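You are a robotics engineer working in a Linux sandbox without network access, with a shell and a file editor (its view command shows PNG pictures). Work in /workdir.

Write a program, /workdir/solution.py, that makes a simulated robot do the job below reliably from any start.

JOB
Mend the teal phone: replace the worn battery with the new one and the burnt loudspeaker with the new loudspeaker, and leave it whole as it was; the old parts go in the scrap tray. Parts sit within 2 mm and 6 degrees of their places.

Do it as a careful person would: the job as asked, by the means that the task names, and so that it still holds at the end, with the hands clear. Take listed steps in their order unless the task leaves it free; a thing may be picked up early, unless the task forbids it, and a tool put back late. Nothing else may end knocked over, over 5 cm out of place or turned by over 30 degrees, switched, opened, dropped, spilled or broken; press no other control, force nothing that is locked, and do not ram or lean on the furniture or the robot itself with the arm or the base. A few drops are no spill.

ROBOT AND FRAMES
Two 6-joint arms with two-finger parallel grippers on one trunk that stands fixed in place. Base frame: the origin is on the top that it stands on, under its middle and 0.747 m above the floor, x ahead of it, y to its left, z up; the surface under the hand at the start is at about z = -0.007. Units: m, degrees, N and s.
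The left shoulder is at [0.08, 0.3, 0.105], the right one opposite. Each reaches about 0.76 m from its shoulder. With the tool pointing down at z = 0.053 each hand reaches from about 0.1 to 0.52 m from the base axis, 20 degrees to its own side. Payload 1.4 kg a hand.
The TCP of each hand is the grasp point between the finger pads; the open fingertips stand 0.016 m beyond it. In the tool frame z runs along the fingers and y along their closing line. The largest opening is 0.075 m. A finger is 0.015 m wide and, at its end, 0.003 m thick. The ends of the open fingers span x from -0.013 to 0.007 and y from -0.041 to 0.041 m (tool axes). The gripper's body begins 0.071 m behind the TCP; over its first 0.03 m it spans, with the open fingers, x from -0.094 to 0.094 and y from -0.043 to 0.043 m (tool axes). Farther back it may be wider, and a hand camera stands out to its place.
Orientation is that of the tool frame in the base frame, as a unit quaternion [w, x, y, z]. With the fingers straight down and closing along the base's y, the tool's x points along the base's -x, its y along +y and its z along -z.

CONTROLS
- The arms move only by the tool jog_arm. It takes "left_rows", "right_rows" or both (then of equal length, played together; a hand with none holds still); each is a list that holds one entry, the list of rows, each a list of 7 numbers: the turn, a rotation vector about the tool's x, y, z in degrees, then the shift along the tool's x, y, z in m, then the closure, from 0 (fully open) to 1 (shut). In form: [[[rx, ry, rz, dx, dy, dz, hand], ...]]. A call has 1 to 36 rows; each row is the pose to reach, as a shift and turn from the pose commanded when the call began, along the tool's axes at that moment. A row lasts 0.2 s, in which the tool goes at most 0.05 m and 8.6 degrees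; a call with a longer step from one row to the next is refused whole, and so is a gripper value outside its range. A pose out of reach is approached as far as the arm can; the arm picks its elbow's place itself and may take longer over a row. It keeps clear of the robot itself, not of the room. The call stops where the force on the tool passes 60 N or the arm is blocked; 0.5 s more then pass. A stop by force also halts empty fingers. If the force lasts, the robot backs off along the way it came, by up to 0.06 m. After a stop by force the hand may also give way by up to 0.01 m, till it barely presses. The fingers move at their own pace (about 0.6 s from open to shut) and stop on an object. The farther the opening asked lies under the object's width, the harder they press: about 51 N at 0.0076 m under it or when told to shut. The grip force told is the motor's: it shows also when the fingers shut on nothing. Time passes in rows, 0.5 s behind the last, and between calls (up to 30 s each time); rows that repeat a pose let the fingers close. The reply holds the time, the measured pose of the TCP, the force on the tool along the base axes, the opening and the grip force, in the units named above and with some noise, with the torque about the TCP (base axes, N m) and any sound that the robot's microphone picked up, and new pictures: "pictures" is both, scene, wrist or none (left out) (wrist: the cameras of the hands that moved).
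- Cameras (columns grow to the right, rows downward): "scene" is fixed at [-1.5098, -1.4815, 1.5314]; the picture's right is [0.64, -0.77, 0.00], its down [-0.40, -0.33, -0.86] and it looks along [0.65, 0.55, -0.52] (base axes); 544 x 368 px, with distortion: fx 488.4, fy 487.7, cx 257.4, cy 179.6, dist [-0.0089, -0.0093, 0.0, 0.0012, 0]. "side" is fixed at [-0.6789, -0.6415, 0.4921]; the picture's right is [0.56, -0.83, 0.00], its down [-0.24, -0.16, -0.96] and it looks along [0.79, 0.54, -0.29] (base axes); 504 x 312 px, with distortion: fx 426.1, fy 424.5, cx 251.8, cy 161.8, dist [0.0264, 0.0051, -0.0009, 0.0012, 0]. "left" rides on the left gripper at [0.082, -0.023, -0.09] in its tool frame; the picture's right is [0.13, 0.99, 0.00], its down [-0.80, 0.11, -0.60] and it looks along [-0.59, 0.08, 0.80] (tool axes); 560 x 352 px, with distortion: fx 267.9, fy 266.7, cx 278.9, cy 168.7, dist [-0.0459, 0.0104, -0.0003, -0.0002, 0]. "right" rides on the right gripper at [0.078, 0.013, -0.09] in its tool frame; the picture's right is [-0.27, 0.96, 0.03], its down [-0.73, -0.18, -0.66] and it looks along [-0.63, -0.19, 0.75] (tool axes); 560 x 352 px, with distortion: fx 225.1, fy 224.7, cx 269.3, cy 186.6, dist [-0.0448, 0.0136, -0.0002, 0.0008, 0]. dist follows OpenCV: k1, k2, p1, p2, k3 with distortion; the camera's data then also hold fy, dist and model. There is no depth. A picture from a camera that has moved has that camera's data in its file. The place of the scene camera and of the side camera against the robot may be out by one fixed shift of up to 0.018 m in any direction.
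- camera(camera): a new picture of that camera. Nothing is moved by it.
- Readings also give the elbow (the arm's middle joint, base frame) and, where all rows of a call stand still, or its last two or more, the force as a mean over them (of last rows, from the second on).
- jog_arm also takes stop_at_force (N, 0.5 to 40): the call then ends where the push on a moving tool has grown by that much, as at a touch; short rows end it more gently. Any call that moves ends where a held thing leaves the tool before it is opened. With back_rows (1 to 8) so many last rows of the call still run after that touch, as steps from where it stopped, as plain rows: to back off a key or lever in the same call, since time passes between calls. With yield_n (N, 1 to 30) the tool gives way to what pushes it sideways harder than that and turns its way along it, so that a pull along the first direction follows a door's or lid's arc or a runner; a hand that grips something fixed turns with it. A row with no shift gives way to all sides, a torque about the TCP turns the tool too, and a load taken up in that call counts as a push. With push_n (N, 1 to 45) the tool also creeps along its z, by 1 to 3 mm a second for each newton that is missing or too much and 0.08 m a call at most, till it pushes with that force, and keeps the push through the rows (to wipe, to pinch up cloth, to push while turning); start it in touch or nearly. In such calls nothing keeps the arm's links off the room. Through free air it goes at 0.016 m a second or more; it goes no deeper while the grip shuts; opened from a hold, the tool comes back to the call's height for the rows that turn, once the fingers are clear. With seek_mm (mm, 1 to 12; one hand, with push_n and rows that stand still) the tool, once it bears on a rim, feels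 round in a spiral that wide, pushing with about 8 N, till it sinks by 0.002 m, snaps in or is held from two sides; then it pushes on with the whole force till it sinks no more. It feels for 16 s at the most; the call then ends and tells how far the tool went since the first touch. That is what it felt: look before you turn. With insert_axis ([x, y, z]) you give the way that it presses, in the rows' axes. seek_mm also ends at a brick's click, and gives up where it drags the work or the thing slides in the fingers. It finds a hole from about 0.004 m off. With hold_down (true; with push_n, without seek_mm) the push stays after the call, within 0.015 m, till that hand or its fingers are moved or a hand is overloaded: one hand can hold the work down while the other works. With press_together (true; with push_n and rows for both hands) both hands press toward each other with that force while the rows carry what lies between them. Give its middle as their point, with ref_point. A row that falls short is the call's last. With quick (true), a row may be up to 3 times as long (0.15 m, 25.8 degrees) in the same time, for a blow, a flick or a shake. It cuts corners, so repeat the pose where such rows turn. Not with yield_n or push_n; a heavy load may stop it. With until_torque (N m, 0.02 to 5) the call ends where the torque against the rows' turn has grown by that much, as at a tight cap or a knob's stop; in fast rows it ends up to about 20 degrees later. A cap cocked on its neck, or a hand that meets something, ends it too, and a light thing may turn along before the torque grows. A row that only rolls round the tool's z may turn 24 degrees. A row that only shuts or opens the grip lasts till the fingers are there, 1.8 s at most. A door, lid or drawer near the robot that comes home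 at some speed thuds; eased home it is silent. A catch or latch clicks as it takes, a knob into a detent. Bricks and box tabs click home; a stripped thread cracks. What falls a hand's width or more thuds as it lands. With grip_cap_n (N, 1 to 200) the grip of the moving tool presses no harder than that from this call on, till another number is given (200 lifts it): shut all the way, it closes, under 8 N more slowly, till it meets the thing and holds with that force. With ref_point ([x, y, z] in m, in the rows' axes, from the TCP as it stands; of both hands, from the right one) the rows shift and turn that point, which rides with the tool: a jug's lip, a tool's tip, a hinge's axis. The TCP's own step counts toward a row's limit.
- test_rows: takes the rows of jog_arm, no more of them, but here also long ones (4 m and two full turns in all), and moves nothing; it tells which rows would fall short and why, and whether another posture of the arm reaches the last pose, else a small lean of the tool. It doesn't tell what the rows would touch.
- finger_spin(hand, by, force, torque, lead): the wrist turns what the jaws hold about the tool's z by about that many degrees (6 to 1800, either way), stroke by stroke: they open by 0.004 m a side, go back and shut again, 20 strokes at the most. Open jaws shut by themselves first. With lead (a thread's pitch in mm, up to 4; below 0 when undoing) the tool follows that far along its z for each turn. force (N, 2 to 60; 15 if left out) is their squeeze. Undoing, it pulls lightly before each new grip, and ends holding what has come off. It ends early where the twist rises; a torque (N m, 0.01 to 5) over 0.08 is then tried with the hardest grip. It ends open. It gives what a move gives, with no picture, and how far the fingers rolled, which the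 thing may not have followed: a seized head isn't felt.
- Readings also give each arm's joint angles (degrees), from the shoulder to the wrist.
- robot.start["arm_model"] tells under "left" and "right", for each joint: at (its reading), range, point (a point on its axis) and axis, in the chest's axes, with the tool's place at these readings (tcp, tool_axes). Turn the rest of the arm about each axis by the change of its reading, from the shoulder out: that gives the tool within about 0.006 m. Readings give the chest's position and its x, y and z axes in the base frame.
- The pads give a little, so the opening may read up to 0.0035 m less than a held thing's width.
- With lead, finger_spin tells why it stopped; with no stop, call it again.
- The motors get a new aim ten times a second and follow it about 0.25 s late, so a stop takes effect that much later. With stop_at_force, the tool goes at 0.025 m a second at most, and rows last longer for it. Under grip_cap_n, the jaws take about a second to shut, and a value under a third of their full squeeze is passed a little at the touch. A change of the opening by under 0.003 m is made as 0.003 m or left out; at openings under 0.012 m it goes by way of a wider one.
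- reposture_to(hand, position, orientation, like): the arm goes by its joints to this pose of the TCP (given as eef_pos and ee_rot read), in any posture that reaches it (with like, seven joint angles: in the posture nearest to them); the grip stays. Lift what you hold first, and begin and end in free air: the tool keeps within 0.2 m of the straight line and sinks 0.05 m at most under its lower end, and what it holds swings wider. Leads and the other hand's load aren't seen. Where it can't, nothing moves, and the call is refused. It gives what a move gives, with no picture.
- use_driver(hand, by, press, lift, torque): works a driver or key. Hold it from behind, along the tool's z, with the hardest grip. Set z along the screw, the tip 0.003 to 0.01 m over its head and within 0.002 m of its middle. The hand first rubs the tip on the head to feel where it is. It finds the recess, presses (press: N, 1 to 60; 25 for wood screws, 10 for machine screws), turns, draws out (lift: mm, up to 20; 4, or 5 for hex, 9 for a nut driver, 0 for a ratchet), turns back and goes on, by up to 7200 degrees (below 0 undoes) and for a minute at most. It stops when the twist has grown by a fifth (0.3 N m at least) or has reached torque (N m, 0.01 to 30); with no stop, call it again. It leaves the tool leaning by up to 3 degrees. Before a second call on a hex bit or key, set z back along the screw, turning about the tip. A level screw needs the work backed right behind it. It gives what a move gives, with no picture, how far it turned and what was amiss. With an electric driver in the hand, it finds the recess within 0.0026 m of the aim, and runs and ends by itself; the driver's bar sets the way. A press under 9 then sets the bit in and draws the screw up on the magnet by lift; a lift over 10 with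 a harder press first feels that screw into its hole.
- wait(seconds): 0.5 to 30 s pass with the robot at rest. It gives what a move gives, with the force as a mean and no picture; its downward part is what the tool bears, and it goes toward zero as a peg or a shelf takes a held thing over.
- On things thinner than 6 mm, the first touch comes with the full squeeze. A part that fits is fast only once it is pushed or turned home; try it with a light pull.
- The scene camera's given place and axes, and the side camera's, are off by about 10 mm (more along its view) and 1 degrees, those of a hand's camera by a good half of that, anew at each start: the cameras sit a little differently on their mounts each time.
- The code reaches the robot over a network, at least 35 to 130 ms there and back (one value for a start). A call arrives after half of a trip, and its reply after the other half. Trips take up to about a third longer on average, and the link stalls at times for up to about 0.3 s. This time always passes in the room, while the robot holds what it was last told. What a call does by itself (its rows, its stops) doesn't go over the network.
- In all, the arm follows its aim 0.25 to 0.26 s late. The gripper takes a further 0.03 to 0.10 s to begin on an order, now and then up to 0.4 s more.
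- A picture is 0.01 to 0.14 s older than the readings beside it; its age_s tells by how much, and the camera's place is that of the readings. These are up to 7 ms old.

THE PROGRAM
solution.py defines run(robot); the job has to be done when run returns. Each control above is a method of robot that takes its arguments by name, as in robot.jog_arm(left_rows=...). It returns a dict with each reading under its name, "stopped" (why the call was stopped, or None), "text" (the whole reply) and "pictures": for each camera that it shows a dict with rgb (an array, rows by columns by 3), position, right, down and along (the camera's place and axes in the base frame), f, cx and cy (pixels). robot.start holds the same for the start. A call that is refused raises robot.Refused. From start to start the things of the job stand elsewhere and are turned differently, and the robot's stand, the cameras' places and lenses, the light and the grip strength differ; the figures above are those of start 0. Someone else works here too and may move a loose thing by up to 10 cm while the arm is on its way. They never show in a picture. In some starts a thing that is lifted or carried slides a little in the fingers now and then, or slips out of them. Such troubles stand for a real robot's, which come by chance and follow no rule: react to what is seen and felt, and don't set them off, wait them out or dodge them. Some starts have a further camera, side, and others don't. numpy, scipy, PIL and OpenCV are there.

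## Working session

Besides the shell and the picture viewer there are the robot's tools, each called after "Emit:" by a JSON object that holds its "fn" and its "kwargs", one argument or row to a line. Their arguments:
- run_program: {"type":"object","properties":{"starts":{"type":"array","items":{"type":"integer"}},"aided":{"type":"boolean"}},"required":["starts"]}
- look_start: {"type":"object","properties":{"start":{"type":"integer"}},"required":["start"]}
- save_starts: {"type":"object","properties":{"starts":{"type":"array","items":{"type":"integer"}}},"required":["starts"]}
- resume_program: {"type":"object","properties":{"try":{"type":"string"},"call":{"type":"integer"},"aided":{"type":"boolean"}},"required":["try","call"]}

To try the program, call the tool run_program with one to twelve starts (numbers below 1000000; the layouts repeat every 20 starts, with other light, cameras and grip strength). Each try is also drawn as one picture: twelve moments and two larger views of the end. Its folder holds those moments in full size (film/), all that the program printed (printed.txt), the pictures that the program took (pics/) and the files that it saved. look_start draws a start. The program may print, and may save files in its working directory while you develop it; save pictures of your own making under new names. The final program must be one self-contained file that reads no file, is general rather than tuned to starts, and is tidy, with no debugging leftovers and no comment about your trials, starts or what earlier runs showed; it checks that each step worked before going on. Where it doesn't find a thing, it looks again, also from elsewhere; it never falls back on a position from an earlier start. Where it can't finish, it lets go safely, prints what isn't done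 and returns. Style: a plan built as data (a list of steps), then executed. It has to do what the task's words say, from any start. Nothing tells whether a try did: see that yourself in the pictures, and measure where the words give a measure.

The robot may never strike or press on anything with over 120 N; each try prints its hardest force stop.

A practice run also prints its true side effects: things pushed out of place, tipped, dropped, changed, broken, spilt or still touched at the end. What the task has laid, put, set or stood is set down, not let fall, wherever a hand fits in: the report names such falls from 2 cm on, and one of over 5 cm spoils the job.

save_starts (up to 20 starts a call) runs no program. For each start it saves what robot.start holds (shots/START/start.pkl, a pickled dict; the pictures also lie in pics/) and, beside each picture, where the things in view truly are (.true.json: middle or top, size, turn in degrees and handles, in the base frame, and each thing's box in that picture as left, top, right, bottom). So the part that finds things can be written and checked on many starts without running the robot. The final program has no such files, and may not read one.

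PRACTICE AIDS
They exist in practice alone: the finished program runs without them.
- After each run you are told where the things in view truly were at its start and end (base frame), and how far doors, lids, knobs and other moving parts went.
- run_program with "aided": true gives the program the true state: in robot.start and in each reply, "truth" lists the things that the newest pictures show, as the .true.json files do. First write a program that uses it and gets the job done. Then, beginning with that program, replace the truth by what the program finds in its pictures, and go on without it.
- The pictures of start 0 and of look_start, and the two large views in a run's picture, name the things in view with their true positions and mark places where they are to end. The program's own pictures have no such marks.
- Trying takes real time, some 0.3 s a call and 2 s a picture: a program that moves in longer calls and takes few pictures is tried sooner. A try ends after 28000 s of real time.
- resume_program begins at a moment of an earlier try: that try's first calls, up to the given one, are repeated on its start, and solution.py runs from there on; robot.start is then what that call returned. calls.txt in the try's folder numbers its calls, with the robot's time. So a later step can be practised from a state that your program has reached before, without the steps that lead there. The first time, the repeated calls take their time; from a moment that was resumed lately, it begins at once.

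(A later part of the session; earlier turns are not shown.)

```bash
cd /workdir; mkdir -p dev; cat > dev/base0.py <<'E'
import numpy as np, pickle, os
from scipy.spatial.transform import Rotation as Rot
def quat(q): return Rot.from_quat([q[1],q[2],q[3],q[0]]).as_matrix()
DOWN=np.diag([-1.,1,-1])
def Rz(d): return Rot.from_euler('z',d,degrees=True).as_matrix()
def Ry(d): return Rot.from_euler('y',d,degrees=True).as_matrix()
def Rx(d): return Rot.from_euler('x',d,degrees=True).as_matrix()
LOG=[]
class Arm:
    def __init__(s,robot,name):
        s.r=robot;s.n=name;s.read(robot.start);s.cp=s.p.copy();s.cR=s.R.copy();s.g=0
    def read(s,o):
        s.o=o;s.p=np.array(o[s.n+'_eef_pos']);s.R=quat(o[s.n+'_ee_rot']);s.f=np.array(o[s.n+'_wrist_force']);s.gap=o[s.n+'_finger_gap']
    def go(s,p=None,R=None,g=None,v=0.04,w=8,hold=0,tag='',**k):
        p=s.cp if p is None else np.array(p,float);R=s.cR if R is None else R
        if g is not None:s.g=g
        d=s.cR.T@(p-s.cp);rv=Rot.from_matrix(s.cR.T@R).as_rotvec(degrees=True)
        n=max(1,int(np.ceil(max(np.linalg.norm(d)/v,np.linalg.norm(rv)/w))))
        rows=[[*map(float,rv*t),*map(float,d*t),float(s.g)] for t in [(i+1)/n for i in range(n)]+[1]*hold]
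        o=s.r.jog_arm(**{s.n+'_rows':[rows]},**k);s.cp=p;s.cR=R;s.read(o)
        e=Rot.from_matrix(s.R@R.T).as_rotvec(degrees=True)
        print(tag,s.n,'t',o['time_s'],'cmd',np.round(p,4),'err',np.round((s.p-p)*1e3,1),np.round(e,1),'F',s.f,'gap',s.gap,o[s.n+'_gripper_force'],'q',o[s.n+'_joint angles'],o['stopped'])
        LOG.append((tag,o))
        return o
    def shot(s,tag=''):
        o=s.r.camera(camera=s.n);LOG.append((tag,o));return o
def dump(): pickle.dump(LOG,open('log.pkl','wb'))
E
cat > dev/e1.py <<'E'
def run(robot):
    print(os.getcwd(), os.listdir('.'), [a for a in dir(robot) if a[0]!='_'])
    L=Arm(robot,'left');R=Arm(robot,'right')
    o=R.go(hold=2); print(o['text'])
    R.go([0.36,-0.2,0.28],Ry(-15)@DOWN)
    R.go([0.40,-0.05,0.28],Rz(-10)@Ry(-25)@DOWN)
    o=R.shot(); print(o['text'],o.keys())
    R.go([0.45,-0.15,0.27],Rz(-10)@Ry(-30)@DOWN);R.shot()
    R.go([0.47,0.0,0.27],Rz(-10)@Ry(-30)@DOWN);R.shot()
    R.go([0.45,0.0,0.17],Rz(-10)@Ry(-25)@DOWN);R.shot()
    R.go([0.43,-0.15,0.17],Rz(-10)@Ry(-25)@DOWN);R.shot()
    R.go([0.33,-0.28,0.17],DOWN);R.shot()
    L.go([0.33,0.22,0.15],DOWN);L.shot()
    L.go([0.31,0.22,0.07],DOWN);L.shot()
    L.go([0.37,0.04,0.17],DOWN);L.shot()
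    L.go([0.37,0.04,0.08],DOWN);L.shot()
    L.go([0.31,0.04,0.07],DOWN);L.shot()
    L.go([0.35,0.08,0.08],Rz(-90)@DOWN);L.shot()
    dump()
E
cat dev/base0.py dev/e1.py > solution.py
```

```text
(no output)
```

Emit:
{"fn": "run_program", "kwargs": {
  "starts": [0],
  "aided": true
}}

```text
start 0: the program ran to its end; ended at 21 s after 26 calls; force stops 0; side effects: none; picture: runs/003_start0/film.png
truly, at the start (base frame, m): phone frame middle [0.35, 0.038, 0.026], turned -100.0 degrees; battery middle [0.287, 0.245, 0.007], turned 127.0 degrees; back shell middle [0.35, 0.038, 0.029], turned -100.0 degrees; scrap top [0.313, -0.282, -0.003], turned -97.0 degrees; scrap tray middle [0.313, -0.282, 0.006], turned -97.0 degrees; parts rest middle [0.295, 0.216, -0.001], turned -71.0 degrees; air duster can middle [0.584, -0.496, 0.083], turned -68.0 degrees; leaflet middle [0.602, -0.088, 0.116], turned -100.0 degrees; shell carton middle [0.723, 0.417, 0.077], turned -111.0 degrees; shell carton middle [0.728, 0.421, 0.044], turned -106.0 degrees; shell carton middle [0.732, 0.424, 0.01], turned -113.0 degrees
truly, at the end (base frame, m): phone frame middle [0.35, 0.038, 0.026], turned -100.0 degrees; battery middle [0.287, 0.245, 0.007], turned 127.0 degrees; loudspeaker middle [0.309, 0.18, 0.007], turned 87.0 degrees; back shell middle [0.35, 0.038, 0.029], turned -100.0 degrees; scrap top [0.313, -0.282, -0.003], turned -97.0 degrees; parts rest middle [0.295, 0.216, -0.001], turned -71.0 degrees; scrap tray middle [0.313, -0.282, 0.006], turned -97.0 degrees; air duster can middle [0.584, -0.496, 0.083], turned -68.0 degrees; leaflet middle [0.602, -0.088, 0.116], turned -100.0 degrees; wire spool middle [0.515, -0.745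, 0.008], turned -100.0 degrees
an force: [0.19, 0.03, 0.25]
right_ft_torque: [-0.03, 0.02, 0.07]
right_finger_gap: 0.0752
right_gripper_force: 0.0
right_joint angles: [0.6, 25.6, 0.0, 73.9, 80.8, 88.9, 1.1]
right_elbow: [0.1939, -0.2979, 0.3432]
right joints allow a turn about the tool's z of: [120.0, -120.0]
chest position: [0.0, -0.0, 0.1051]
chest axes: [[1.0, 0.0, 0.0], [0.0, 1.0, 0.0], [0.0, 0.0, 1.0]]
 right t 2.4 cmd [ 0.36 -0.2   0.28] err [ 24.8 -47.9 -92.3] [1.4 7.9 1. ] F [-0.5 -0.5 -1.1] gap 0.0752 0.0 q [7.9, 17.9, 0.0, 68.4, 86.4, 89.4, 7.2] None
 right t 3.8 cmd [ 0.4  -0.05  0.28] err [ 17.1 -48.1 -86.8] [1.9 8.  2.5] F [-4.  -2.3 -3.3] gap 0.0752 0.0 q [29.8, 31.6, 0.0, 47.1, 87.4, 99.6, 36.3] None
taken dict_keys(['stopped', 'text', 'taken', 'truth', 'pictures'])
 right t 5.2 cmd [ 0.45 -0.15  0.27] err [  19.3  -49.5 -105.7] [-0.  10.1 -1.3] F [4.3 1.5 3.1] gap 0.0752 0.0 q [15.4, 28.1, 0.0, 59.9, 74.6, 100.4, 24.7] None
 right t 6.5 cmd [0.47 0.   0.27] err [ 17.  -90.8 -92.9] [2.3 6.2 1.8] F [-3.4 -1.7 -1.5] gap 0.0752 0.1 q [27.6, 45.8, 0.0, 27.6, 86.5, 102.6, 33.9] None
 right t 7.8 cmd [0.45 0.   0.17] err [  -9.9 -107.1 -112.1] [-3.  11.8 -0.1] F [3.8 2.1 1.8] gap 0.0752 0.0 q [28.3, 35.9, 0.0, 71.5, 64.3, 102.4, 36.4] None
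 right t 9.2 cmd [ 0.43 -0.15  0.17] err [  -6.5  -97.2 -102.4] [-0.7  9.7 -2.3] F [4.1 0.4 1.8] gap 0.0752 0.0 q [9.5, 18.1, 0.0, 95.9, 52.4, 98.0, 20.4] None
 right t 10.9 cmd [ 0.33 -0.28  0.17] err [  3.7 -95.7 -84.5] [-0.3  5.6 -2.3] F [-3.6  0.8 -1.4] gap 0.0752 0.1 q [-13.0, 17.6, 0.0, 94.5, 73.4, 91.5, -10.6] None
 left t 12.2 cmd [0.33 0.22 0.15] err [10.4 -2.1 -2.3] [-1.3 -0.6 -1.8] F [ 3.3 -0.9  1.8] gap 0.0752 0.0 q [13.9, 13.3, 0.0, 84.5, 81.4, 88.9, 12.1] None
 left t 13.4 cmd [0.31 0.22 0.07] err [-6.   2.5 -1.4] [ 0.   3.6 -0.7] F [ 2.5 -0.7  0.6] gap 0.0752 0.1 q [14.7, 10.4, 0.0, 106.9, 66.2, 89.1, 14.0] None
 left t 15.1 cmd [0.37 0.04 0.17] err [-12.7  42.8 -22.8] [-2.1 -1.7 -1. ] F [-3.3  2.8 -2.5] gap 0.0752 0.1 q [32.2, 28.9, 0.0, 62.9, 85.7, 89.1, 31.2] None
 left t 16.4 cmd [0.37 0.04 0.08] err [-20.7  47.  -15.2] [-0.3  1.  -0.6] F [0.4 0.  1.2] gap 0.0752 0.1 q [32.3, 29.1, 0.0, 81.8, 69.8, 89.2, 31.7] None
 left t 17.5 cmd [0.31 0.04 0.07] err [ 11.7  44.2 -17. ] [-1.1 -5.   0.9] F [7.2 1.  7.7] gap 0.0748 0.0 q [36.1, 19.5, 0.0, 97.4, 58.3, 92.1, 37.0] None
 left t 20.5 cmd [0.35 0.08 0.08] err [-10.   43.3 -30.9] [ 0.1 -0.6  3. ] F [ 2.6 -0.1 -0.5] gap 0.0752 0.1 q [38.2, 20.5, 0.0, 97.8, 61.4, 90.4, -48.8] None
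```

```bash
cd /workdir; ls -R runs/003_start0 | head -90; cat runs/003_start0/printed.txt | head -40; cat runs/003_start0/calls.txt | cut -c1-300; python3 -c "
import pickle
L=pickle.load(open('runs/003_start0/log.pkl','rb'))
for t,o in L[:5]: print(o['text'],'\n',[k for k in o],'\n')
"
```

```text
runs/003_start0:
calls.txt
film
film.png
log.pkl
pics
printed.txt
solution.py

runs/003_start0/film:
00_0s.png
01_0s.png
02_5s.png
03_5s.png
04_5s.png
05_11s.png
06_11s.png
07_16s.png
08_16s.png
09_16s.png
10_21s.png
11_21s.png

runs/003_start0/pics:
000_left.json
000_left.png
000_right.json
000_right.png
000_scene.json
000_scene.png
000_side.json
000_side.png
004_right.json
004_right.png
007_right.json
007_right.png
009_right.json
009_right.png
011_right.json
011_right.png
013_right.json
013_right.png
016_right.json
016_right.png
018_left.json
018_left.png
020_left.json
020_left.png
022_left.json
022_left.png
025_left.json
025_left.png
027_left.json
027_left.png
029_left.json
029_left.png
/workdir/runs/003_start0 ['.link', 'solution.py', 'printed.txt', 'pics'] ['Refused', 'start']
 right t 1.2 cmd [ 0.4001 -0.2923  0.122 ] err [0.1 0.3 0. ] [0. 0. 0.] F [ 0.  -0.1 -0.2] gap 0.0752 0.0 q [0.6, 25.6, 0.0, 73.9, 80.8, 88.9, 1.1] None
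time_s: 1.2
left_eef_pos: [0.3997, 0.2919, 0.1176]
left_ee_rot: [0.001, -0.004, 1.0, -0.009]
left_wrist_force: [0.2, -0.4, -0.3]
left_mean force: [-0.07, 0.23, 0.0]
left_ft_torque: [-0.03, -0.03, 0.02]
left_finger_gap: 0.0752
left_gripper_force: 0.1
left_joint angles: [0.7, 24.9, 0.0, 75.8, 79.1, 89.0, 1.2]
left_elbow: [0.1911, 0.298, 0.3442]
right_eef_pos: [0.4002, -0.292, 0.122]
right_ee_rot: [-0.003, 0.004, 1.0, 0.01]
right_wrist_force: [0.0, -0.1, -0.2]
right_mean force: [0.19, 0.03, 0.25]
right_ft_torque: [-0.03, 0.02, 0.07]
right_finger_gap: 0.0752
right_gripper_force: 0.0
right_joint angles: [0.6, 25.6, 0.0, 73.9, 80.8, 88.9, 1.1]
right_elbow: [0.1939, -0.2979, 0.3432]
right joints allow a turn about the tool's z of: [120.0, -120.0]
chest position: [0.0, -0.0, 0.1051]
chest axes: [[1.0, 0.0, 0.0], [0.0, 1.0, 0.0], [0.0, 0.0, 1.0]]
 right t 2.4 cmd [ 0.36 -0.2   0.28] err [ 24.8 -47.9 -92.3] [1.4 7.9 1. ] F [-0.5 -0.5 -1.1] gap 0.0752 0.0 q [7.9, 17.9, 0.0, 68.4, 86.4, 89.4, 7.2] None
 right t 3.8 cmd [ 0.4  -0.05  0.28] err [ 17.1 -48.1 -86.8] [1.9 8.  2.5] F [-4.  -2.3 -3.3] gap 0.0752 0.0 q [29.8, 31.6, 0.0, 47.1, 87.4, 99.6, 36.3] None
taken dict_keys(['stopped', 'text', 'taken', 'truth', 'pictures'])
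 right t 5.2 cmd [ 0.45 -0.15  0.27] err [  19.3  -49.5 -105.7] [-0.  10.1 -1.3] F [4.3 1.5 3.1] gap 0.0752 0.0 q [15.4, 28.1, 0.0, 59.9, 74.6, 100.4, 24.7] None
 right t 6.5 cmd [0.47 0.   0.27] err [ 17.  -90.8 -92.9] [2.3 6.2 1.8] F [-3.4 -1.7 -1.5] gap 0.0752 0.1 q [27.6, 45.8, 0.0, 27.6, 86.5, 102.6, 33.9] None
 right t 7.8 cmd [0.45 0.   0.17] err [  -9.9 -107.1 -112.1] [-3.  11.8 -0.1] F [3.8 2.1 1.8] gap 0.0752 0.0 q [28.3, 35.9, 0.0, 71.5, 64.3, 102.4, 36.4] None
 right t 9.2 cmd [ 0.43 -0.15  0.17] err [  -6.5  -97.2 -102.4] [-0.7  9.7 -2.3] F [4.1 0.4 1.8] gap 0.0752 0.0 q [9.5, 18.1, 0.0, 95.9, 52.4, 98.0, 20.4] None
 right t 10.9 cmd [ 0.33 -0.28  0.17] err [  3.7 -95.7 -84.5] [-0.3  5.6 -2.3] F [-3.6  0.8 -1.4] gap 0.0752 0.1 q [-13.0, 17.6, 0.0, 94.5, 73.4, 91.5, -10.6] None
 left t 12.2 cmd [0.33 0.22 0.15] err [10.4 -2.1 -2.3] [-1.3 -0.6 -1.8] F [ 3.3 -0.9  1.8] gap 0.0752 0.0 q [13.9, 13.3, 0.0, 84.5, 81.4, 88.9, 12.1] None
 left t 13.4 cmd [0.31 0.22 0.07] err [-6.   2.5 -1.4] [ 0.   3.6 -0.7] F [ 2.5 -0.7  0.6] gap 0.0752 0.1 q [14.7, 10.4, 0.0, 106.9, 66.2, 89.1, 14.0] None
 left t 15.1 cmd [0.37 0.04 0.17] err [-12.7  42.8 -22.8] [-2.1 -1.7 -1. ] F [-3.3  2.8 -2.5] gap 0.0752 0.1 q [32.2, 28.9, 0.0, 62.9, 85.7, 89.1, 31.2] None
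 left t 16.4 cmd [0.37 0.04 0.08] err [-20.7  47.  -15.2] [-0.3  1.  -0.6] F [0.4 0.  1.2] gap 0.0752 0.1 q [32.3, 29.1, 0.0, 81.8, 69.8, 89.2, 31.7] None
 left t 17.5 cmd [0.31 0.04 0.07] err [ 11.7  44.2 -17. ] [-1.1 -5.   0.9] F [7.2 1.  7.7] gap 0.0748 0.0 q [36.1, 19.5, 0.0, 97.4, 58.3, 92.1, 37.0] None
 left t 20.5 cmd [0.35 0.08 0.08] err [-10.   43.3 -30.9] [ 0.1 -0.6  3. ] F [ 2.6 -0.1 -0.5] gap 0.0752 0.1 q [38.2, 20.5, 0.0, 97.8, 61.4, 90.4, -48.8] None
1 1.2 s jog_arm
2 2.4 s jog_arm
3 3.8 s jog_arm
4 3.8 s camera
5 5.2 s jog_arm
6 5.3 s camera
7 6.5 s jog_arm
8 6.6 s camera
9 7.8 s jog_arm
10 7.8 s camera
11 9.2 s jog_arm
12 9.3 s camera
13 10.9 s jog_arm
14 11.0 s camera
15 12.2 s jog_arm
16 12.2 s camera
17 13.4 s jog_arm
18 13.5 s camera
19 15.1 s jog_arm
20 15.2 s camera
21 16.4 s jog_arm
22 16.5 s camera
23 17.5 s jog_arm
24 17.5 s camera
25 20.5 s jog_arm
26 20.6 s camera
time_s: 1.2
left_eef_pos: [0.3997, 0.2919, 0.1176]
left_ee_rot: [0.001, -0.004, 1.0, -0.009]
left_wrist_force: [0.2, -0.4, -0.3]
left_mean force: [-0.07, 0.23, 0.0]
left_ft_torque: [-0.03, -0.03, 0.02]
left_finger_gap: 0.0752
left_gripper_force: 0.1
left_joint angles: [0.7, 24.9, 0.0, 75.8, 79.1, 89.0, 1.2]
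left_elbow: [0.1911, 0.298, 0.3442]
right_eef_pos: [0.4002, -0.292, 0.122]
right_ee_rot: [-0.003, 0.004, 1.0, 0.01]
right_wrist_force: [0.0, -0.1, -0.2]
right_mean force: [0.19, 0.03, 0.25]
right_ft_torque: [-0.03, 0.02, 0.07]
right_finger_gap: 0.0752
right_gripper_force: 0.0
right_joint angles: [0.6, 25.6, 0.0, 73.9, 80.8, 88.9, 1.1]
right_elbow: [0.1939, -0.2979, 0.3432]
right joints allow a turn about the tool's z of: [120.0, -120.0]
chest position: [0.0, -0.0, 0.1051]
chest axes: [[1.0, 0.0, 0.0], [0.0, 1.0, 0.0], [0.0, 0.0, 1.0]] 
 ['stopped', 'text', 'time_s', 'left_eef_pos', 'left_ee_rot', 'left_wrist_force', 'left_mean force', 'left_ft_torque', 'left_finger_gap', 'left_gripper_force', 'left_joint angles', 'left_elbow', 'right_eef_pos', 'right_ee_rot', 'right_wrist_force', 'right_mean force', 'right_ft_torque', 'right_finger_gap', 'right_gripper_force', 'right_joint angles', 'right_elbow', "right joints allow a turn about the tool's z of", 'chest position', 'chest axes', 'truth', 'pictures'] 

time_s: 2.4
left_eef_pos: [0.3997, 0.2919, 0.1176]
left_ee_rot: [0.001, -0.004, 1.0, -0.009]
left_wrist_force: [-0.5, -0.2, -0.1]
left_ft_torque: [-0.03, 0.03, 0.01]
left_finger_gap: 0.0752
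left_gripper_force: 0.1
left_joint angles: [0.7, 24.9, 0.0, 75.8, 79.1, 89.0, 1.2]
left_elbow: [0.1911, 0.298, 0.3442]
right_eef_pos: [0.3848, -0.2479, 0.1877]
right_ee_rot: [0.062, -0.007, 0.998, 0.013]
right_wrist_force: [-0.5, -0.5, -1.1]
right_ft_torque: [0.07, -0.04, 0.03]
right_finger_gap: 0.0752
right_gripper_force: 0.0
right_joint angles: [7.9, 17.9, 0.0, 68.4, 86.4, 89.4, 7.2]
right_elbow: [0.16, -0.286, 0.356]
right hand out of reach, approached as far as the arm can: row 3 (row 3: joint 4 at its end (1 is at the shoulder); short by 0.026 m and 2.0 degrees)
right joints allow a turn about the tool's z of: [110.0, -130.0]
chest position: [0.0, -0.0, 0.1051]
chest axes: [[1.0, 0.0, 0.0], [0.0, 1.0, 0.0], [0.0, 0.0, 1.0]] 
 ['stopped', 'text', 'time_s', 'left_eef_pos', 'left_ee_rot', 'left_wrist_force', 'left_ft_torque', 'left_finger_gap', 'left_gripper_force', 'left_joint angles', 'left_elbow', 'right_eef_pos', 'right_ee_rot', 'right_wrist_force', 'right_ft_torque', 'right_finger_gap', 'right_gripper_force', 'right_joint angles', 'right_elbow', 'right hand out of reach, approached as far as the arm can', "right joints allow a turn about the tool's z of", 'chest position', 'chest axes', 'truth', 'pictures'] 

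time_s: 3.8
left_eef_pos: [0.3997, 0.2919, 0.1176]
left_ee_rot: [0.001, -0.004, 1.0, -0.009]
left_wrist_force: [0.0, 0.6, 0.5]
left_ft_torque: [0.0, 0.01, -0.01]
left_finger_gap: 0.0752
left_gripper_force: 0.0
left_joint angles: [0.7, 24.9, 0.0, 75.8, 79.1, 89.0, 1.2]
left_elbow: [0.1911, 0.298, 0.3442]
right_eef_pos: [0.4171, -0.0981, 0.1932]
right_ee_rot: [0.146, 0.066, 0.987, -0.004]
right_wrist_force: [-4.0, -2.3, -3.3]
right_ft_torque: [-0.05, -0.02, 0.07]
right_finger_gap: 0.0752
right_gripper_force: 0.0
right_joint angles: [29.8, 31.6, 0.0, 47.1, 87.4, 99.6, 36.3]
right_elbow: [0.197, -0.2209, 0.3301]
right joints allow a turn about the tool's z of: [80.0, 0.0]
chest position: [0.0, -0.0, 0.1051]
chest axes: [[1.0, 0.0, 0.0], [0.0, 1.0, 0.0], [0.0, 0.0, 1.0]] 
 ['stopped', 'text', 'time_s', 'left_eef_pos', 'left_ee_rot', 'left_wrist_force', 'left_ft_torque', 'left_finger_gap', 'left_gripper_force', 'left_joint angles', 'left_elbow', 'right_eef_pos', 'right_ee_rot', 'right_wrist_force', 'right_ft_torque', 'right_finger_gap', 'right_gripper_force', 'right_joint angles', 'right_elbow', "right joints allow a turn about the tool's z of", 'chest position', 'chest axes', 'truth', 'pictures'] 

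taken 
 ['stopped', 'text', 'taken', 'truth', 'pictures'] 

time_s: 5.2
left_eef_pos: [0.3997, 0.2919, 0.1176]
left_ee_rot: [0.001, -0.004, 1.0, -0.009]
left_wrist_force: [0.2, -1.0, 0.6]
left_ft_torque: [0.04, -0.03, 0.0]
left_finger_gap: 0.0752
left_gripper_force: 0.0
left_joint angles: [0.7, 24.9, 0.0, 75.8, 79.1, 89.0, 1.2]
left_elbow: [0.1911, 0.298, 0.3442]
right_eef_pos: [0.4693, -0.1995, 0.1643]
right_ee_rot: [0.172, 0.093, 0.98, -0.033]
right_wrist_force: [4.3, 1.5, 3.1]
right_ft_torque: [-0.03, 0.04, -0.05]
right_finger_gap: 0.0752
right_gripper_force: 0.0
right_joint angles: [15.4, 28.1, 0.0, 59.9, 74.6, 100.4, 24.7]
right_elbow: [0.1988, -0.262, 0.338]
right joints allow a turn about the tool's z of: [90.0, -150.0]
chest position: [0.0, -0.0, 0.1051]
chest axes: [[1.0, 0.0, 0.0], [0.0, 1.0, 0.0], [0.0, 0.0, 1.0]] 
 ['stopped', 'text', 'time_s', 'left_eef_pos', 'left_ee_rot', 'left_wrist_force', 'left_ft_torque', 'left_finger_gap', 'left_gripper_force', 'left_joint angles', 'left_elbow', 'right_eef_pos', 'right_ee_rot', 'right_wrist_force', 'right_ft_torque', 'right_finger_gap', 'right_gripper_force', 'right_joint angles', 'right_elbow', "right joints allow a turn about the tool's z of", 'chest position', 'chest axes', 'truth', 'pictures'] 
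```

View /workdir/runs/003_start0/film.png

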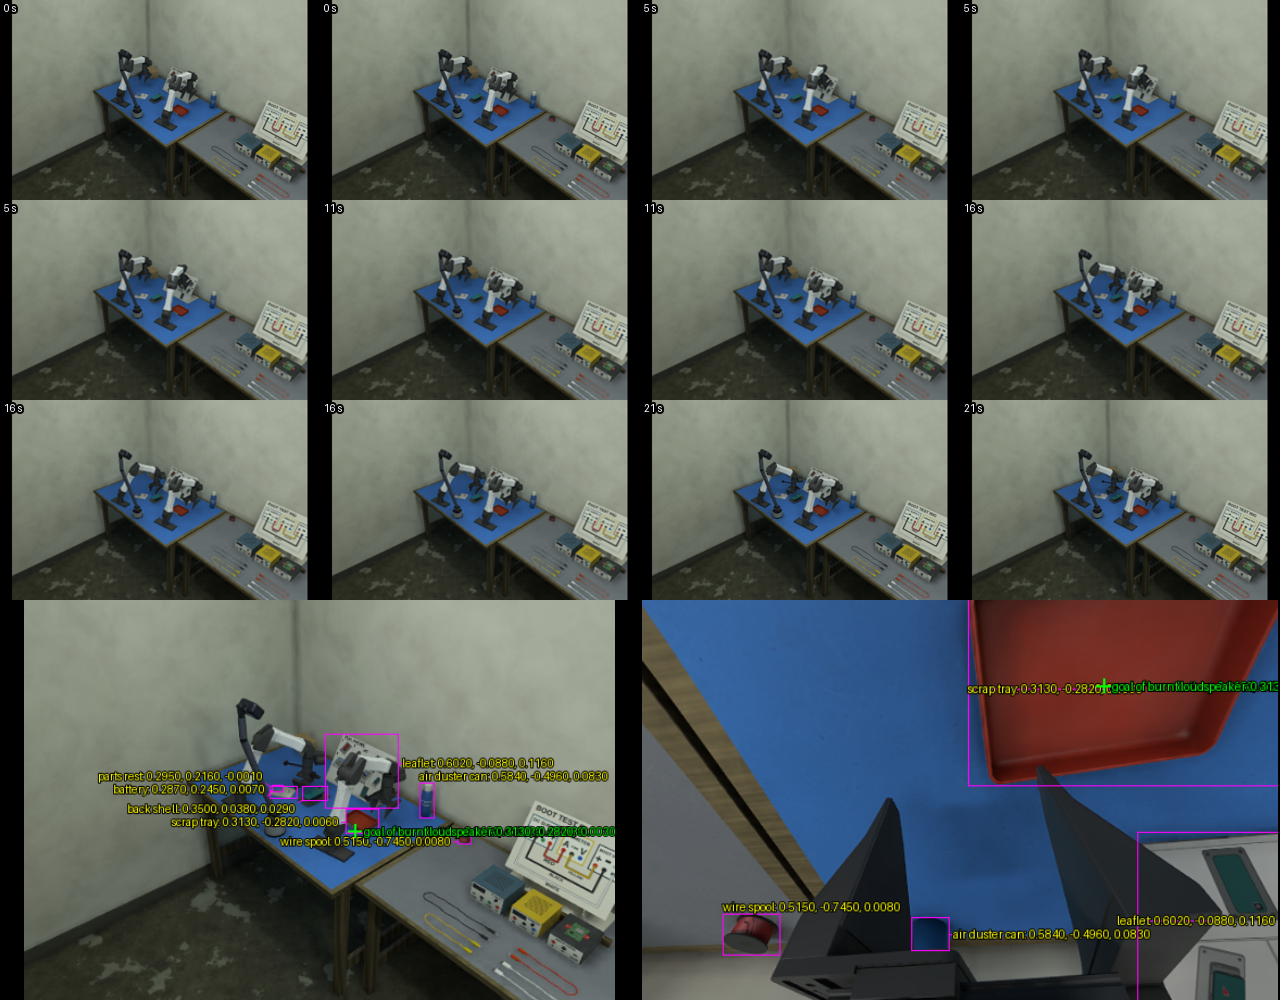

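```bash
cd /workdir; cat > dev/mont.py <<'E'
import sys,cv2,numpy as np,glob
# mont.py out cols scale rot files...
out,cols,sc,rot=sys.argv[1],int(sys.argv[2]),float(sys.argv[3]),int(sys.argv[4])
ims=[]
for f in sys.argv[5:]:
    im=cv2.imread(f)
    if rot: im=im[::-1,::-1].copy()
    im=cv2.resize(im,None,fx=sc,fy=sc,interpolation=cv2.INTER_CUBIC if sc>=1 else cv2.INTER_AREA)
    cv2.putText(im,'/'.join(f.split('/')[-3:]).replace('/pics',''),(3,14),0,0.45,(0,255,255),1)
    ims.append(im)
H=max(i.shape[0] for i in ims);W=max(i.shape[1] for i in ims)
rows=(len(ims)+cols-1)//cols
M=np.zeros((rows*H,cols*W,3),np.uint8)
for k,i in enumerate(ims): M[k//cols*H:k//cols*H+i.shape[0],k%cols*W:k%cols*W+i.shape[1]]=i
cv2.imwrite(out,M)
E
python3 dev/mont.py /tmp/a.png 2 1.5 1 runs/003_start0/pics/0{04,07,09,11,13,16}_right.png;python3 dev/mont.py /tmp/b.png 2 1.5 1 runs/003_start0/pics/0{18,20,22,25,27,29}_left.png
```

```text
(no output)
```

View /tmp/a.png

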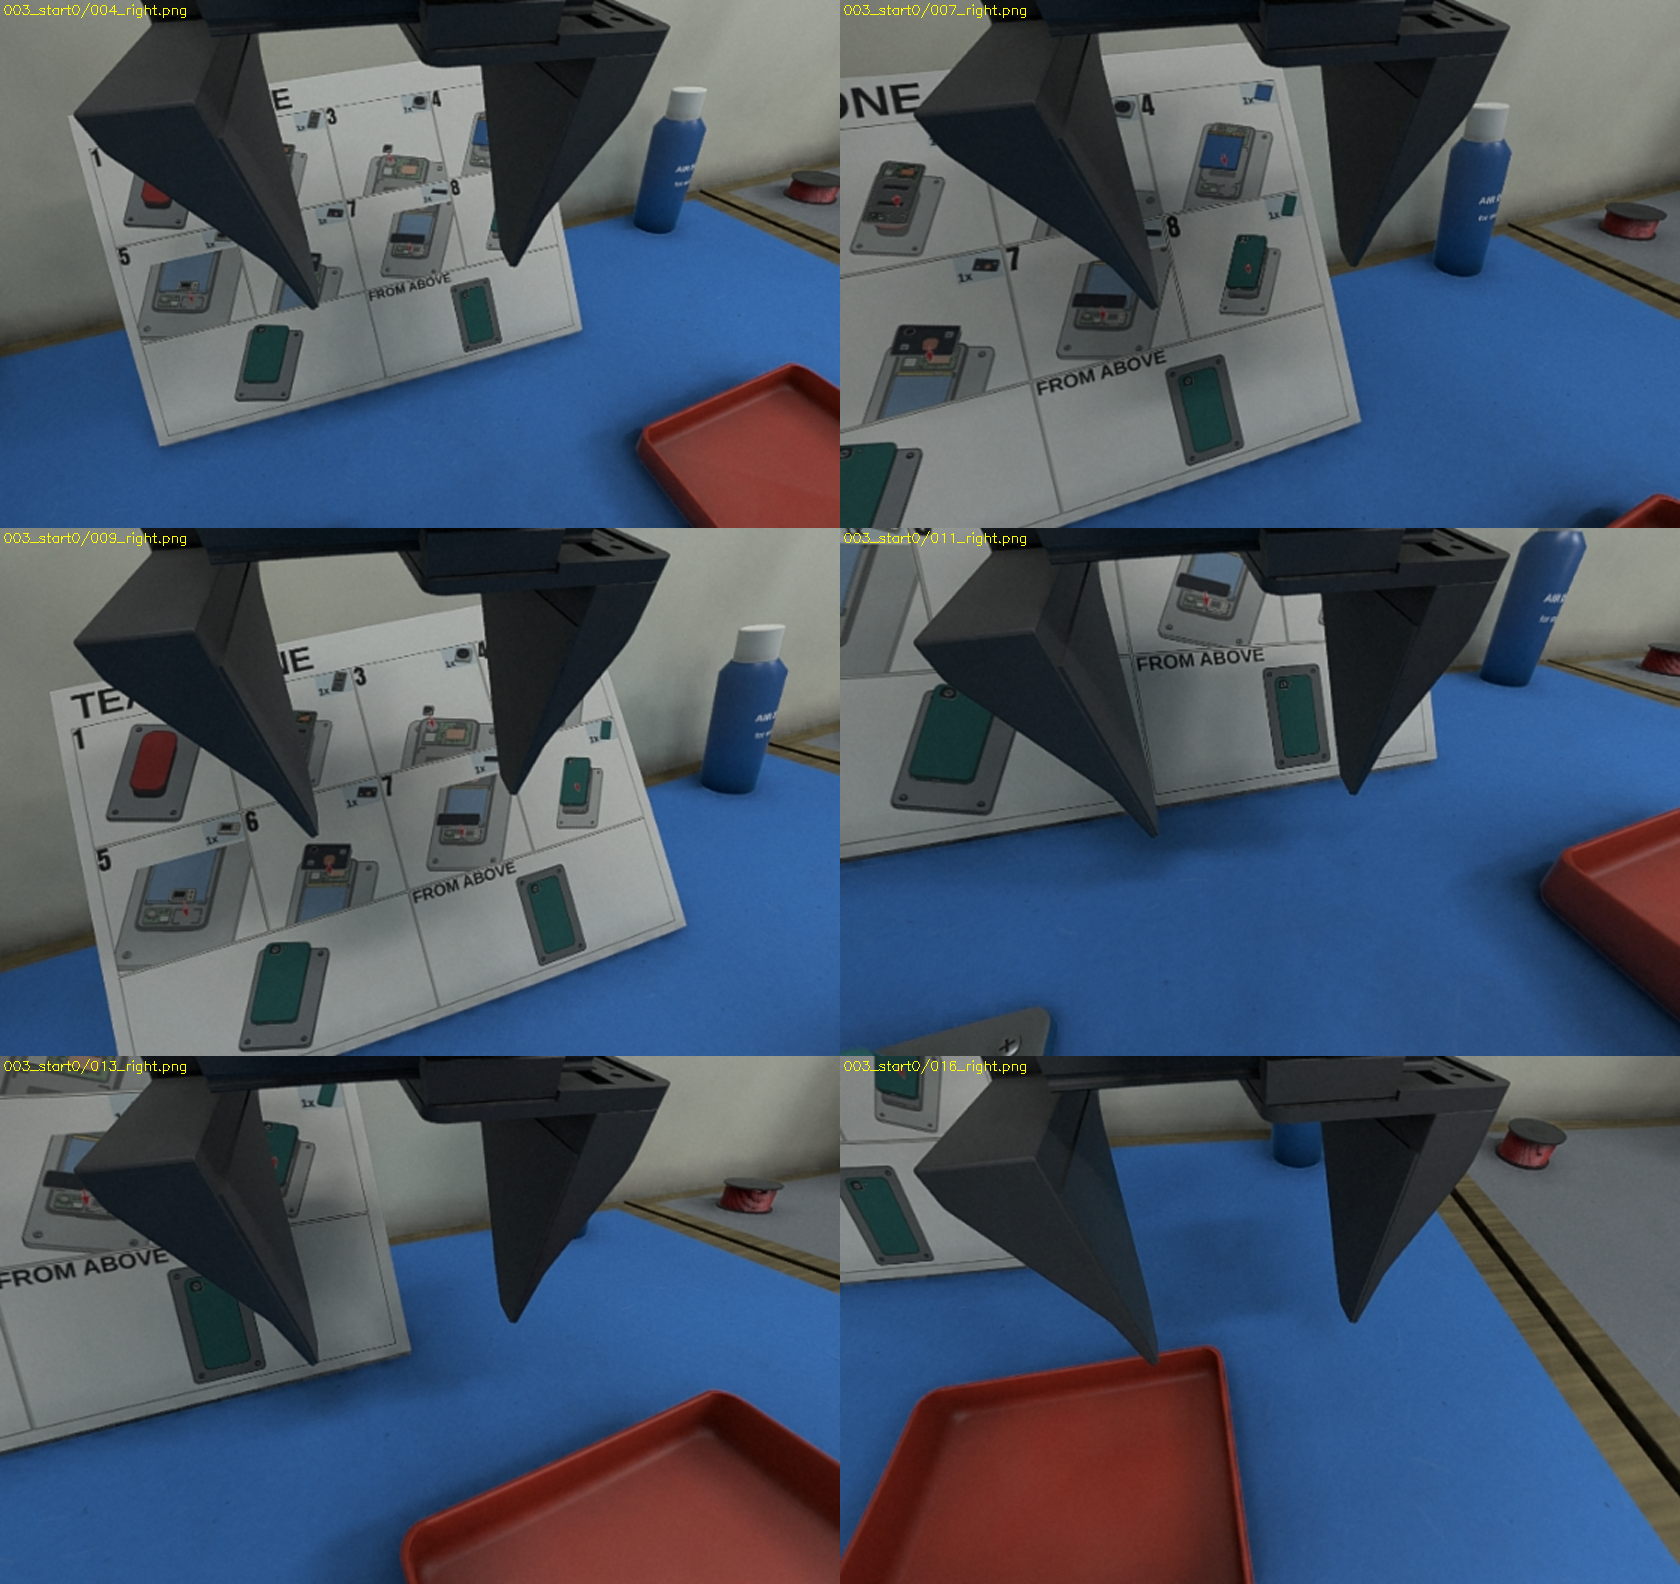

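View /tmp/b.png

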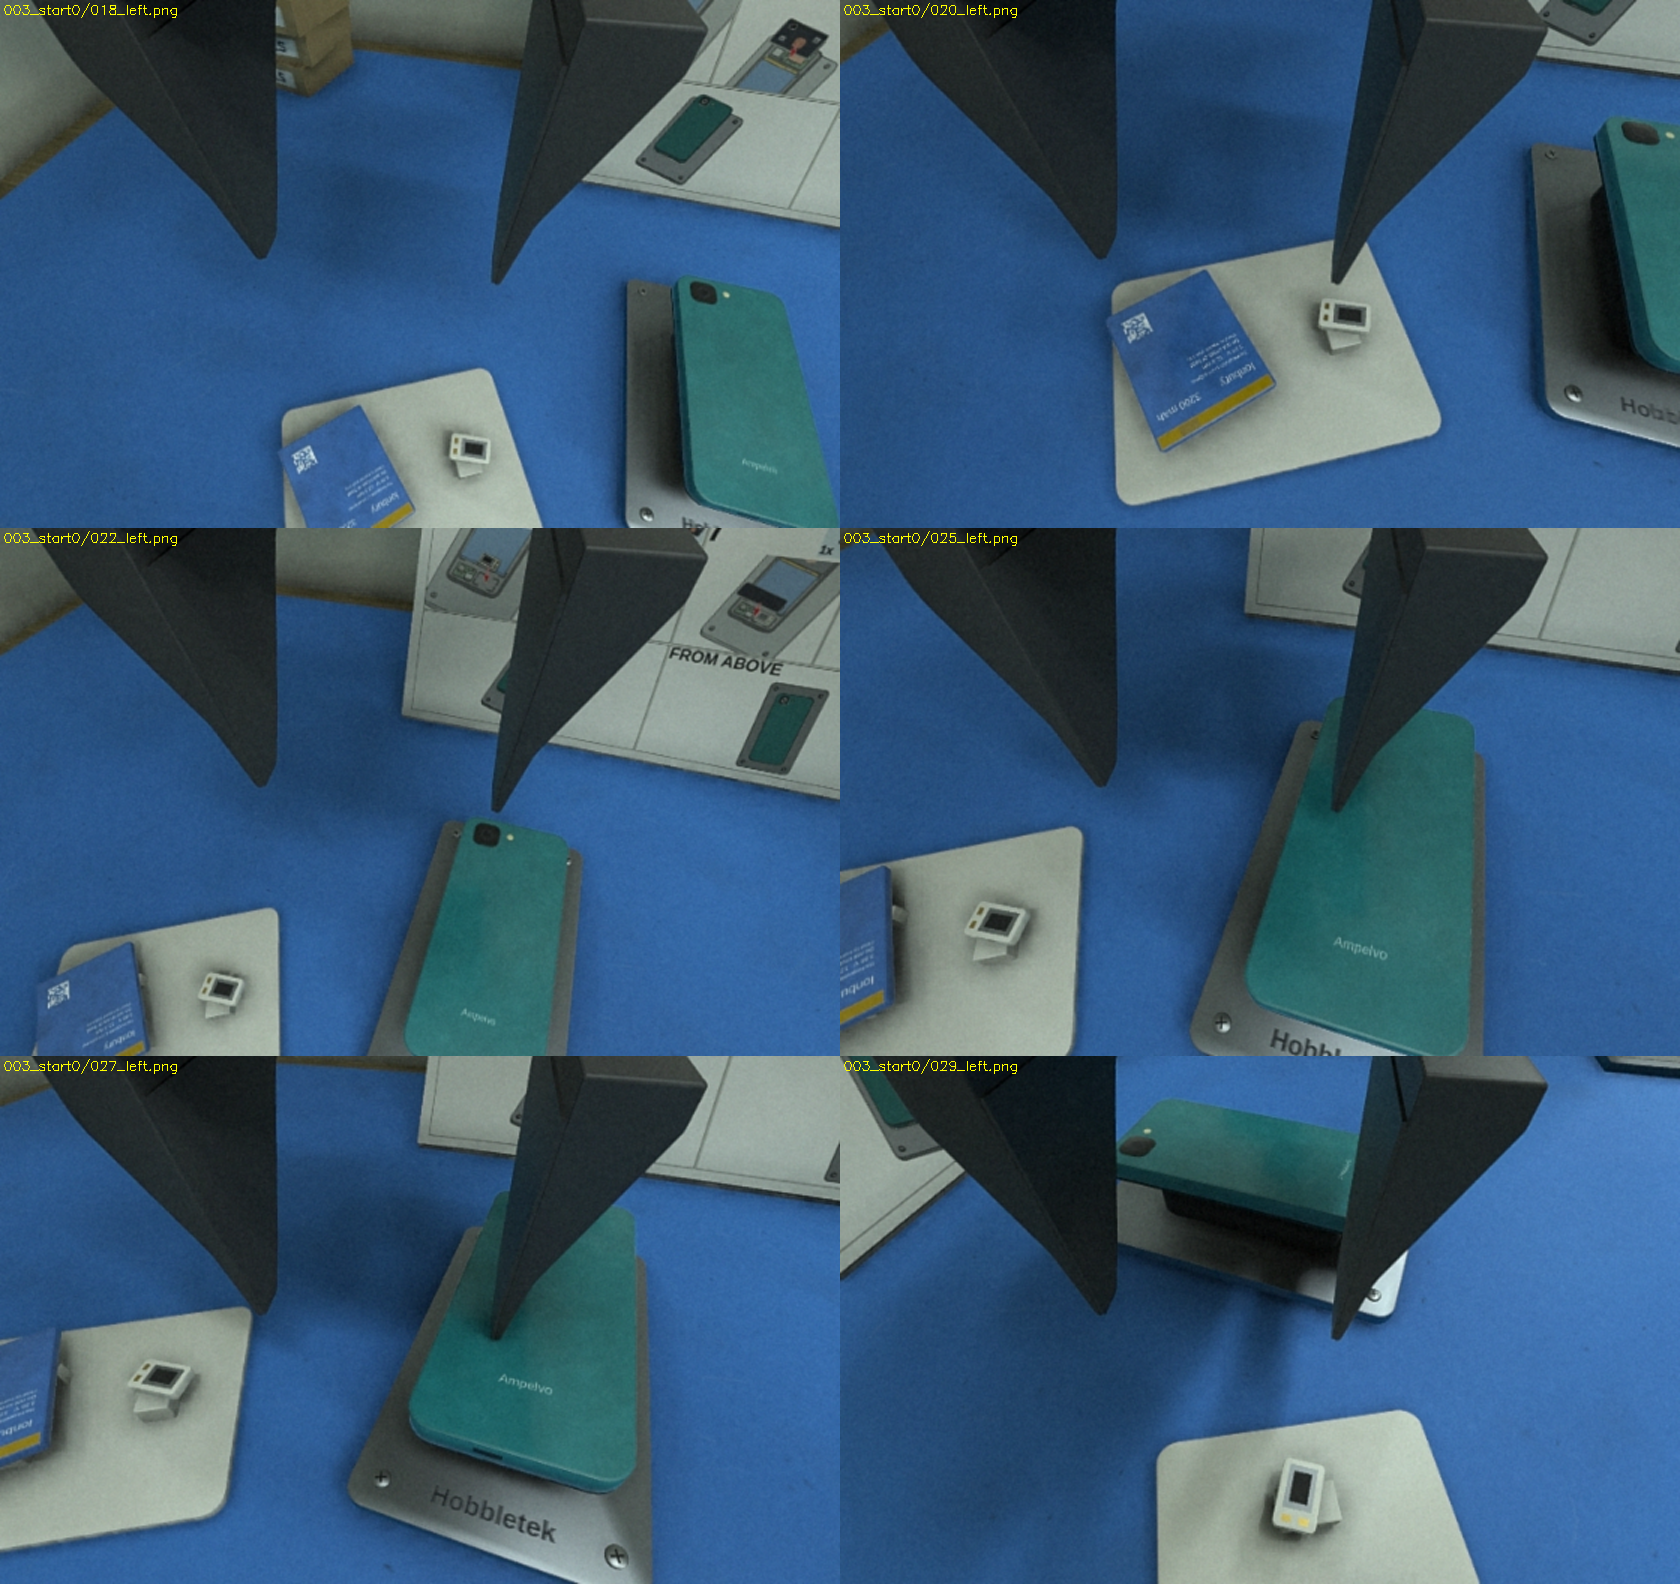

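```bash
cd /workdir; cat > dev/kin_fit.py <<'E'
import pickle,numpy as np,glob
from scipy.optimize import least_squares
from base0 import *
def fk(q,side,P):
    s=1 if side=='left' else -1
    q1,q2,q3,q4,q5,q6=q
    R=Rz(-s*q1);p=np.array([0.06,0.3*s,P[0]])+R@[P[1],0,0]
    R=R@Ry(q2);p=p+R@[0,0,P[2]]
    R=R@Ry(q3);p=p+R@[-P[3],0,P[4]]
    R=R@Ry(q4);p=p+R@[P[7],P[8],P[5]]
    R=R@Rx(-s*(q5-90))
    R=R@Rz(-s*q6*1);p=p+R@[P[9],P[10],P[6]]
    return p,R
D=[]
for t,o in pickle.load(open('../runs/003_start0/log.pkl','rb')):
    if 'time_s' in o:
        for s in('left','right'):
            q=np.delete(o[s+'_joint angles'],2);D.append((s,q,np.array(o[s+'_eef_pos']),quat(o[s+'_ee_rot'])))
P0=[0.1051,0.02,0.264,0.06,0.245,0.074,0.1664,0,0,0,0]
for s,q,p,R in D[::3]:
    p2,R2=fk(q,s,P0);print(s,q,np.round((p2-p)*1e3,1),np.round(Rot.from_matrix(R2.T@R).as_rotvec(degrees=True),2))
for f in sorted(glob.glob('../shots/*/start.pkl')):
    d=pickle.load(open(f,'rb'))
    for s in('left','right'):
        m=d['arm_model'][s];q=np.delete(m['at'],2);p2,R2=fk(q,s,P0)
        print(f,s,np.round((p2-m['tcp']-d['chest position'])*1e3,2),np.round((p2-d[s+'_eef_pos'])*1e3,2),np.round(Rot.from_matrix(R2.T@np.array(m['tool_axes']).T).as_rotvec(degrees=True),2),d['chest position'])
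E
cd dev; python3 kin_fit.py
```

```text
left [ 0.7 24.9 75.8 79.1 89.   1.2] [44.1  0.5  0.1] [0.03 0.07 0.04]
right [ 7.9 17.9 68.4 86.4 89.4  7.2] [43.7  0.8  5.9] [ 0.06  0.05 -0.07]
left [ 0.7 24.9 75.8 79.1 89.   1.2] [44.1  0.5  0.1] [0.03 0.07 0.04]
right [ 27.6  45.8  27.6  86.5 102.6  33.9] [40.1 -5.9 17.5] [-0.01  0.03  0.02]
left [ 0.7 24.9 75.8 79.1 89.   1.2] [44.1  0.5  0.1] [0.03 0.07 0.04]
right [-13.   17.6  94.5  73.4  91.5 -10.6] [43.3 -2.  -4.6] [ 0.   -0.08 -0.03]
left [ 14.7  10.4 106.9  66.2  89.1  14. ] [43.8 -0.7 -2.8] [-0.01 -0.06  0.02]
right [-13.   17.6  94.5  74.2  91.5 -12. ] [44.1 -0.6 -4.9] [-0.11  0.06  0.11]
left [36.1 19.5 97.4 58.3 92.1 37. ] [44.   0.4  4.2] [-0.02  0.06  0.07]
right [-13.   17.6  94.5  74.3  91.5 -12. ] [43.7 -0.5 -4.9] [-0.08 -0.03  0.11]
../shots/0/start.pkl left [44.01  0.42 -0.07] [44.01  0.42 -0.07] [ 0. -0.  0.] [0.0, -0.0, 0.1051]
../shots/0/start.pkl right [43.97 -0.37 -0.37] [44.07 -0.67 -0.27] [-0.   -0.   -0.01] [0.0, -0.0, 0.1051]
../shots/1/start.pkl left [44.    0.34  0.07] [44.    0.44  0.17] [ 0.  0. -0.] [0.0, 0.0, 0.105]
../shots/1/start.pkl right [43.98 -0.21 -0.29] [43.88 -0.31 -0.19] [0.   0.01 0.  ] [0.0, 0.0, 0.105]
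../shots/11/start.pkl left [44.    0.3  -0.37] [43.8   0.2  -0.27] [ 0.   -0.01  0.01] [-0.0, 0.0, 0.1051]
../shots/11/start.pkl right [44.02  0.11 -0.78] [44.02  0.21 -0.78] [-0. -0. -0.] [-0.0, 0.0, 0.1051]
../shots/12/start.pkl left [ 4.395e+01 -3.800e-01 -2.000e-02] [43.85 -0.48  0.08] [-0.    0.01  0.  ] [0.0001, 0.0, 0.1051]
../shots/12/start.pkl right [43.84 -0.26 -0.4 ] [43.84 -0.36 -0.3 ] [-0. -0.  0.] [0.0001, 0.0, 0.1051]
../shots/13/start.pkl left [44.17  0.33 -0.06] [4.407e+01 3.300e-01 4.000e-02] [-0.    0.01 -0.  ] [-0.0001, 0.0, 0.1051]
../shots/13/start.pkl right [44.11 -0.37 -0.63] [44.01 -0.47 -0.43] [-0.    0.01 -0.  ] [-0.0001, 0.0, 0.1051]
../shots/14/start.pkl left [44.15  0.34 -0.05] [44.05  0.44 -0.05] [-0.  0.  0.] [-0.0001, -0.0001, 0.1049]
../shots/14/start.pkl right [44.05 -0.25 -0.43] [43.95 -0.35 -0.33] [-0.    0.    0.01] [-0.0001, -0.0001, 0.1049]
../shots/15/start.pkl left [43.99  0.29  0.1 ] [43.99  0.39 -0.  ] [ 0.   -0.   -0.01] [0.0, -0.0, 0.105]
../shots/15/start.pkl right [43.99 -0.21 -0.28] [44.09 -0.21 -0.48] [ 0.   -0.01  0.  ] [0.0, -0.0, 0.105]
../shots/16/start.pkl left [44.15  0.28 -0.37] [44.15  0.38 -0.27] [-0.  0. -0.] [-0.0001, 0.0, 0.1051]
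../shots/16/start.pkl right [44.16 -0.39 -0.6 ] [43.96 -0.39 -0.5 ] [ 0.  0. -0.] [-0.0001, 0.0, 0.1051]
../shots/17/start.pkl left [ 4.398e+01  2.900e-01 -3.000e-02] [44.08  0.39 -0.43] [ 0.  0. -0.] [0.0, -0.0, 0.1048]
../shots/17/start.pkl right [43.93 -0.25 -0.09] [43.93 -0.35 -0.39] [ 0.   -0.01 -0.01] [0.0, -0.0, 0.1048]
../shots/18/start.pkl left [43.85  0.43 -0.3 ] [43.85  0.23 -0.  ] [ 0.   -0.01 -0.01] [0.0001, -0.0001, 0.1052]
../shots/18/start.pkl right [43.92 -0.17 -0.66] [44.02 -0.27 -0.46] [0.   0.   0.01] [0.0001, -0.0001, 0.1052]
../shots/19/start.pkl left [43.88  0.22  0.1 ] [43.98  0.12  0.2 ] [-0.    0.01  0.  ] [0.0001, -0.0, 0.1051]
../shots/19/start.pkl right [43.92 -0.34 -0.76] [44.12 -0.44 -0.86] [-0.  0. -0.] [0.0001, -0.0, 0.1051]
../shots/2/start.pkl left [44.04 -0.53 -0.4 ] [43.84 -0.33 -0.5 ] [-0. -0.  0.] [-0.0001, 0.0002, 0.105]
../shots/2/start.pkl right [44.05 -0.7  -0.25] [44.05 -0.6  -0.15] [-0.  0. -0.] [-0.0001, 0.0002, 0.105]
../shots/3/start.pkl left [4.407e+01 3.300e-01 1.000e-02] [4.387e+01 2.300e-01 1.000e-02] [0.   0.01 0.01] [-0.0001, 0.0, 0.105]
../shots/3/start.pkl right [44.15 -0.57 -0.37] [44.15 -0.57 -0.27] [0.   0.01 0.  ] [-0.0001, 0.0, 0.105]
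../shots/4/start.pkl left [44.12 -0.37 -0.49] [44.12 -0.47 -0.29] [-0.    0.01  0.  ] [-0.0001, -0.0001, 0.1051]
../shots/4/start.pkl right [44.07 -0.26 -0.64] [43.97 -0.46 -0.44] [ 0. -0. -0.] [-0.0001, -0.0001, 0.1051]
../shots/5/start.pkl left [43.98  0.14 -0.53] [ 4.408e+01  4.000e-02 -2.300e-01] [-0.   -0.01 -0.  ] [0.0, -0.0, 0.1052]
../shots/5/start.pkl right [43.96 -0.32 -0.53] [44.06 -0.32 -0.33] [-0. -0. -0.] [0.0, -0.0, 0.1052]
../shots/6/start.pkl left [44.01  0.25  0.1 ] [44.01  0.25 -0.1 ] [ 0. -0.  0.] [0.0, 0.0, 0.1049]
../shots/6/start.pkl right [43.95 -0.19 -0.54] [44.15 -0.19 -0.54] [ 0. -0. -0.] [0.0, 0.0, 0.1049]
../shots/7/start.pkl left [43.94  0.13 -0.19] [43.84  0.23 -0.19] [-0.01 -0.    0.  ] [-0.0, 0.0002, 0.1051]
../shots/7/start.pkl right [44.   -0.64 -0.91] [44.   -0.34 -0.91] [ 0. -0. -0.] [-0.0, 0.0002, 0.1051]
../shots/8/start.pkl left [44.26  0.3   0.85] [44.16  0.3   0.75] [ 0.    0.01 -0.  ] [-0.0002, 0.0, 0.105]
../shots/8/start.pkl right [44.18  0.89 -0.12] [43.88  0.89 -0.12] [-0.01  0.    0.01] [-0.0002, 0.0, 0.105]
../shots/9/start.pkl left [44.02  0.29 -0.05] [43.92  0.19  0.05] [ 0. -0. -0.] [0.0, 0.0, 0.105]
../shots/9/start.pkl right [43.99 -0.3  -0.09] [43.89 -0.3  -0.09] [-0. -0. -0.] [0.0, 0.0, 0.105]
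```

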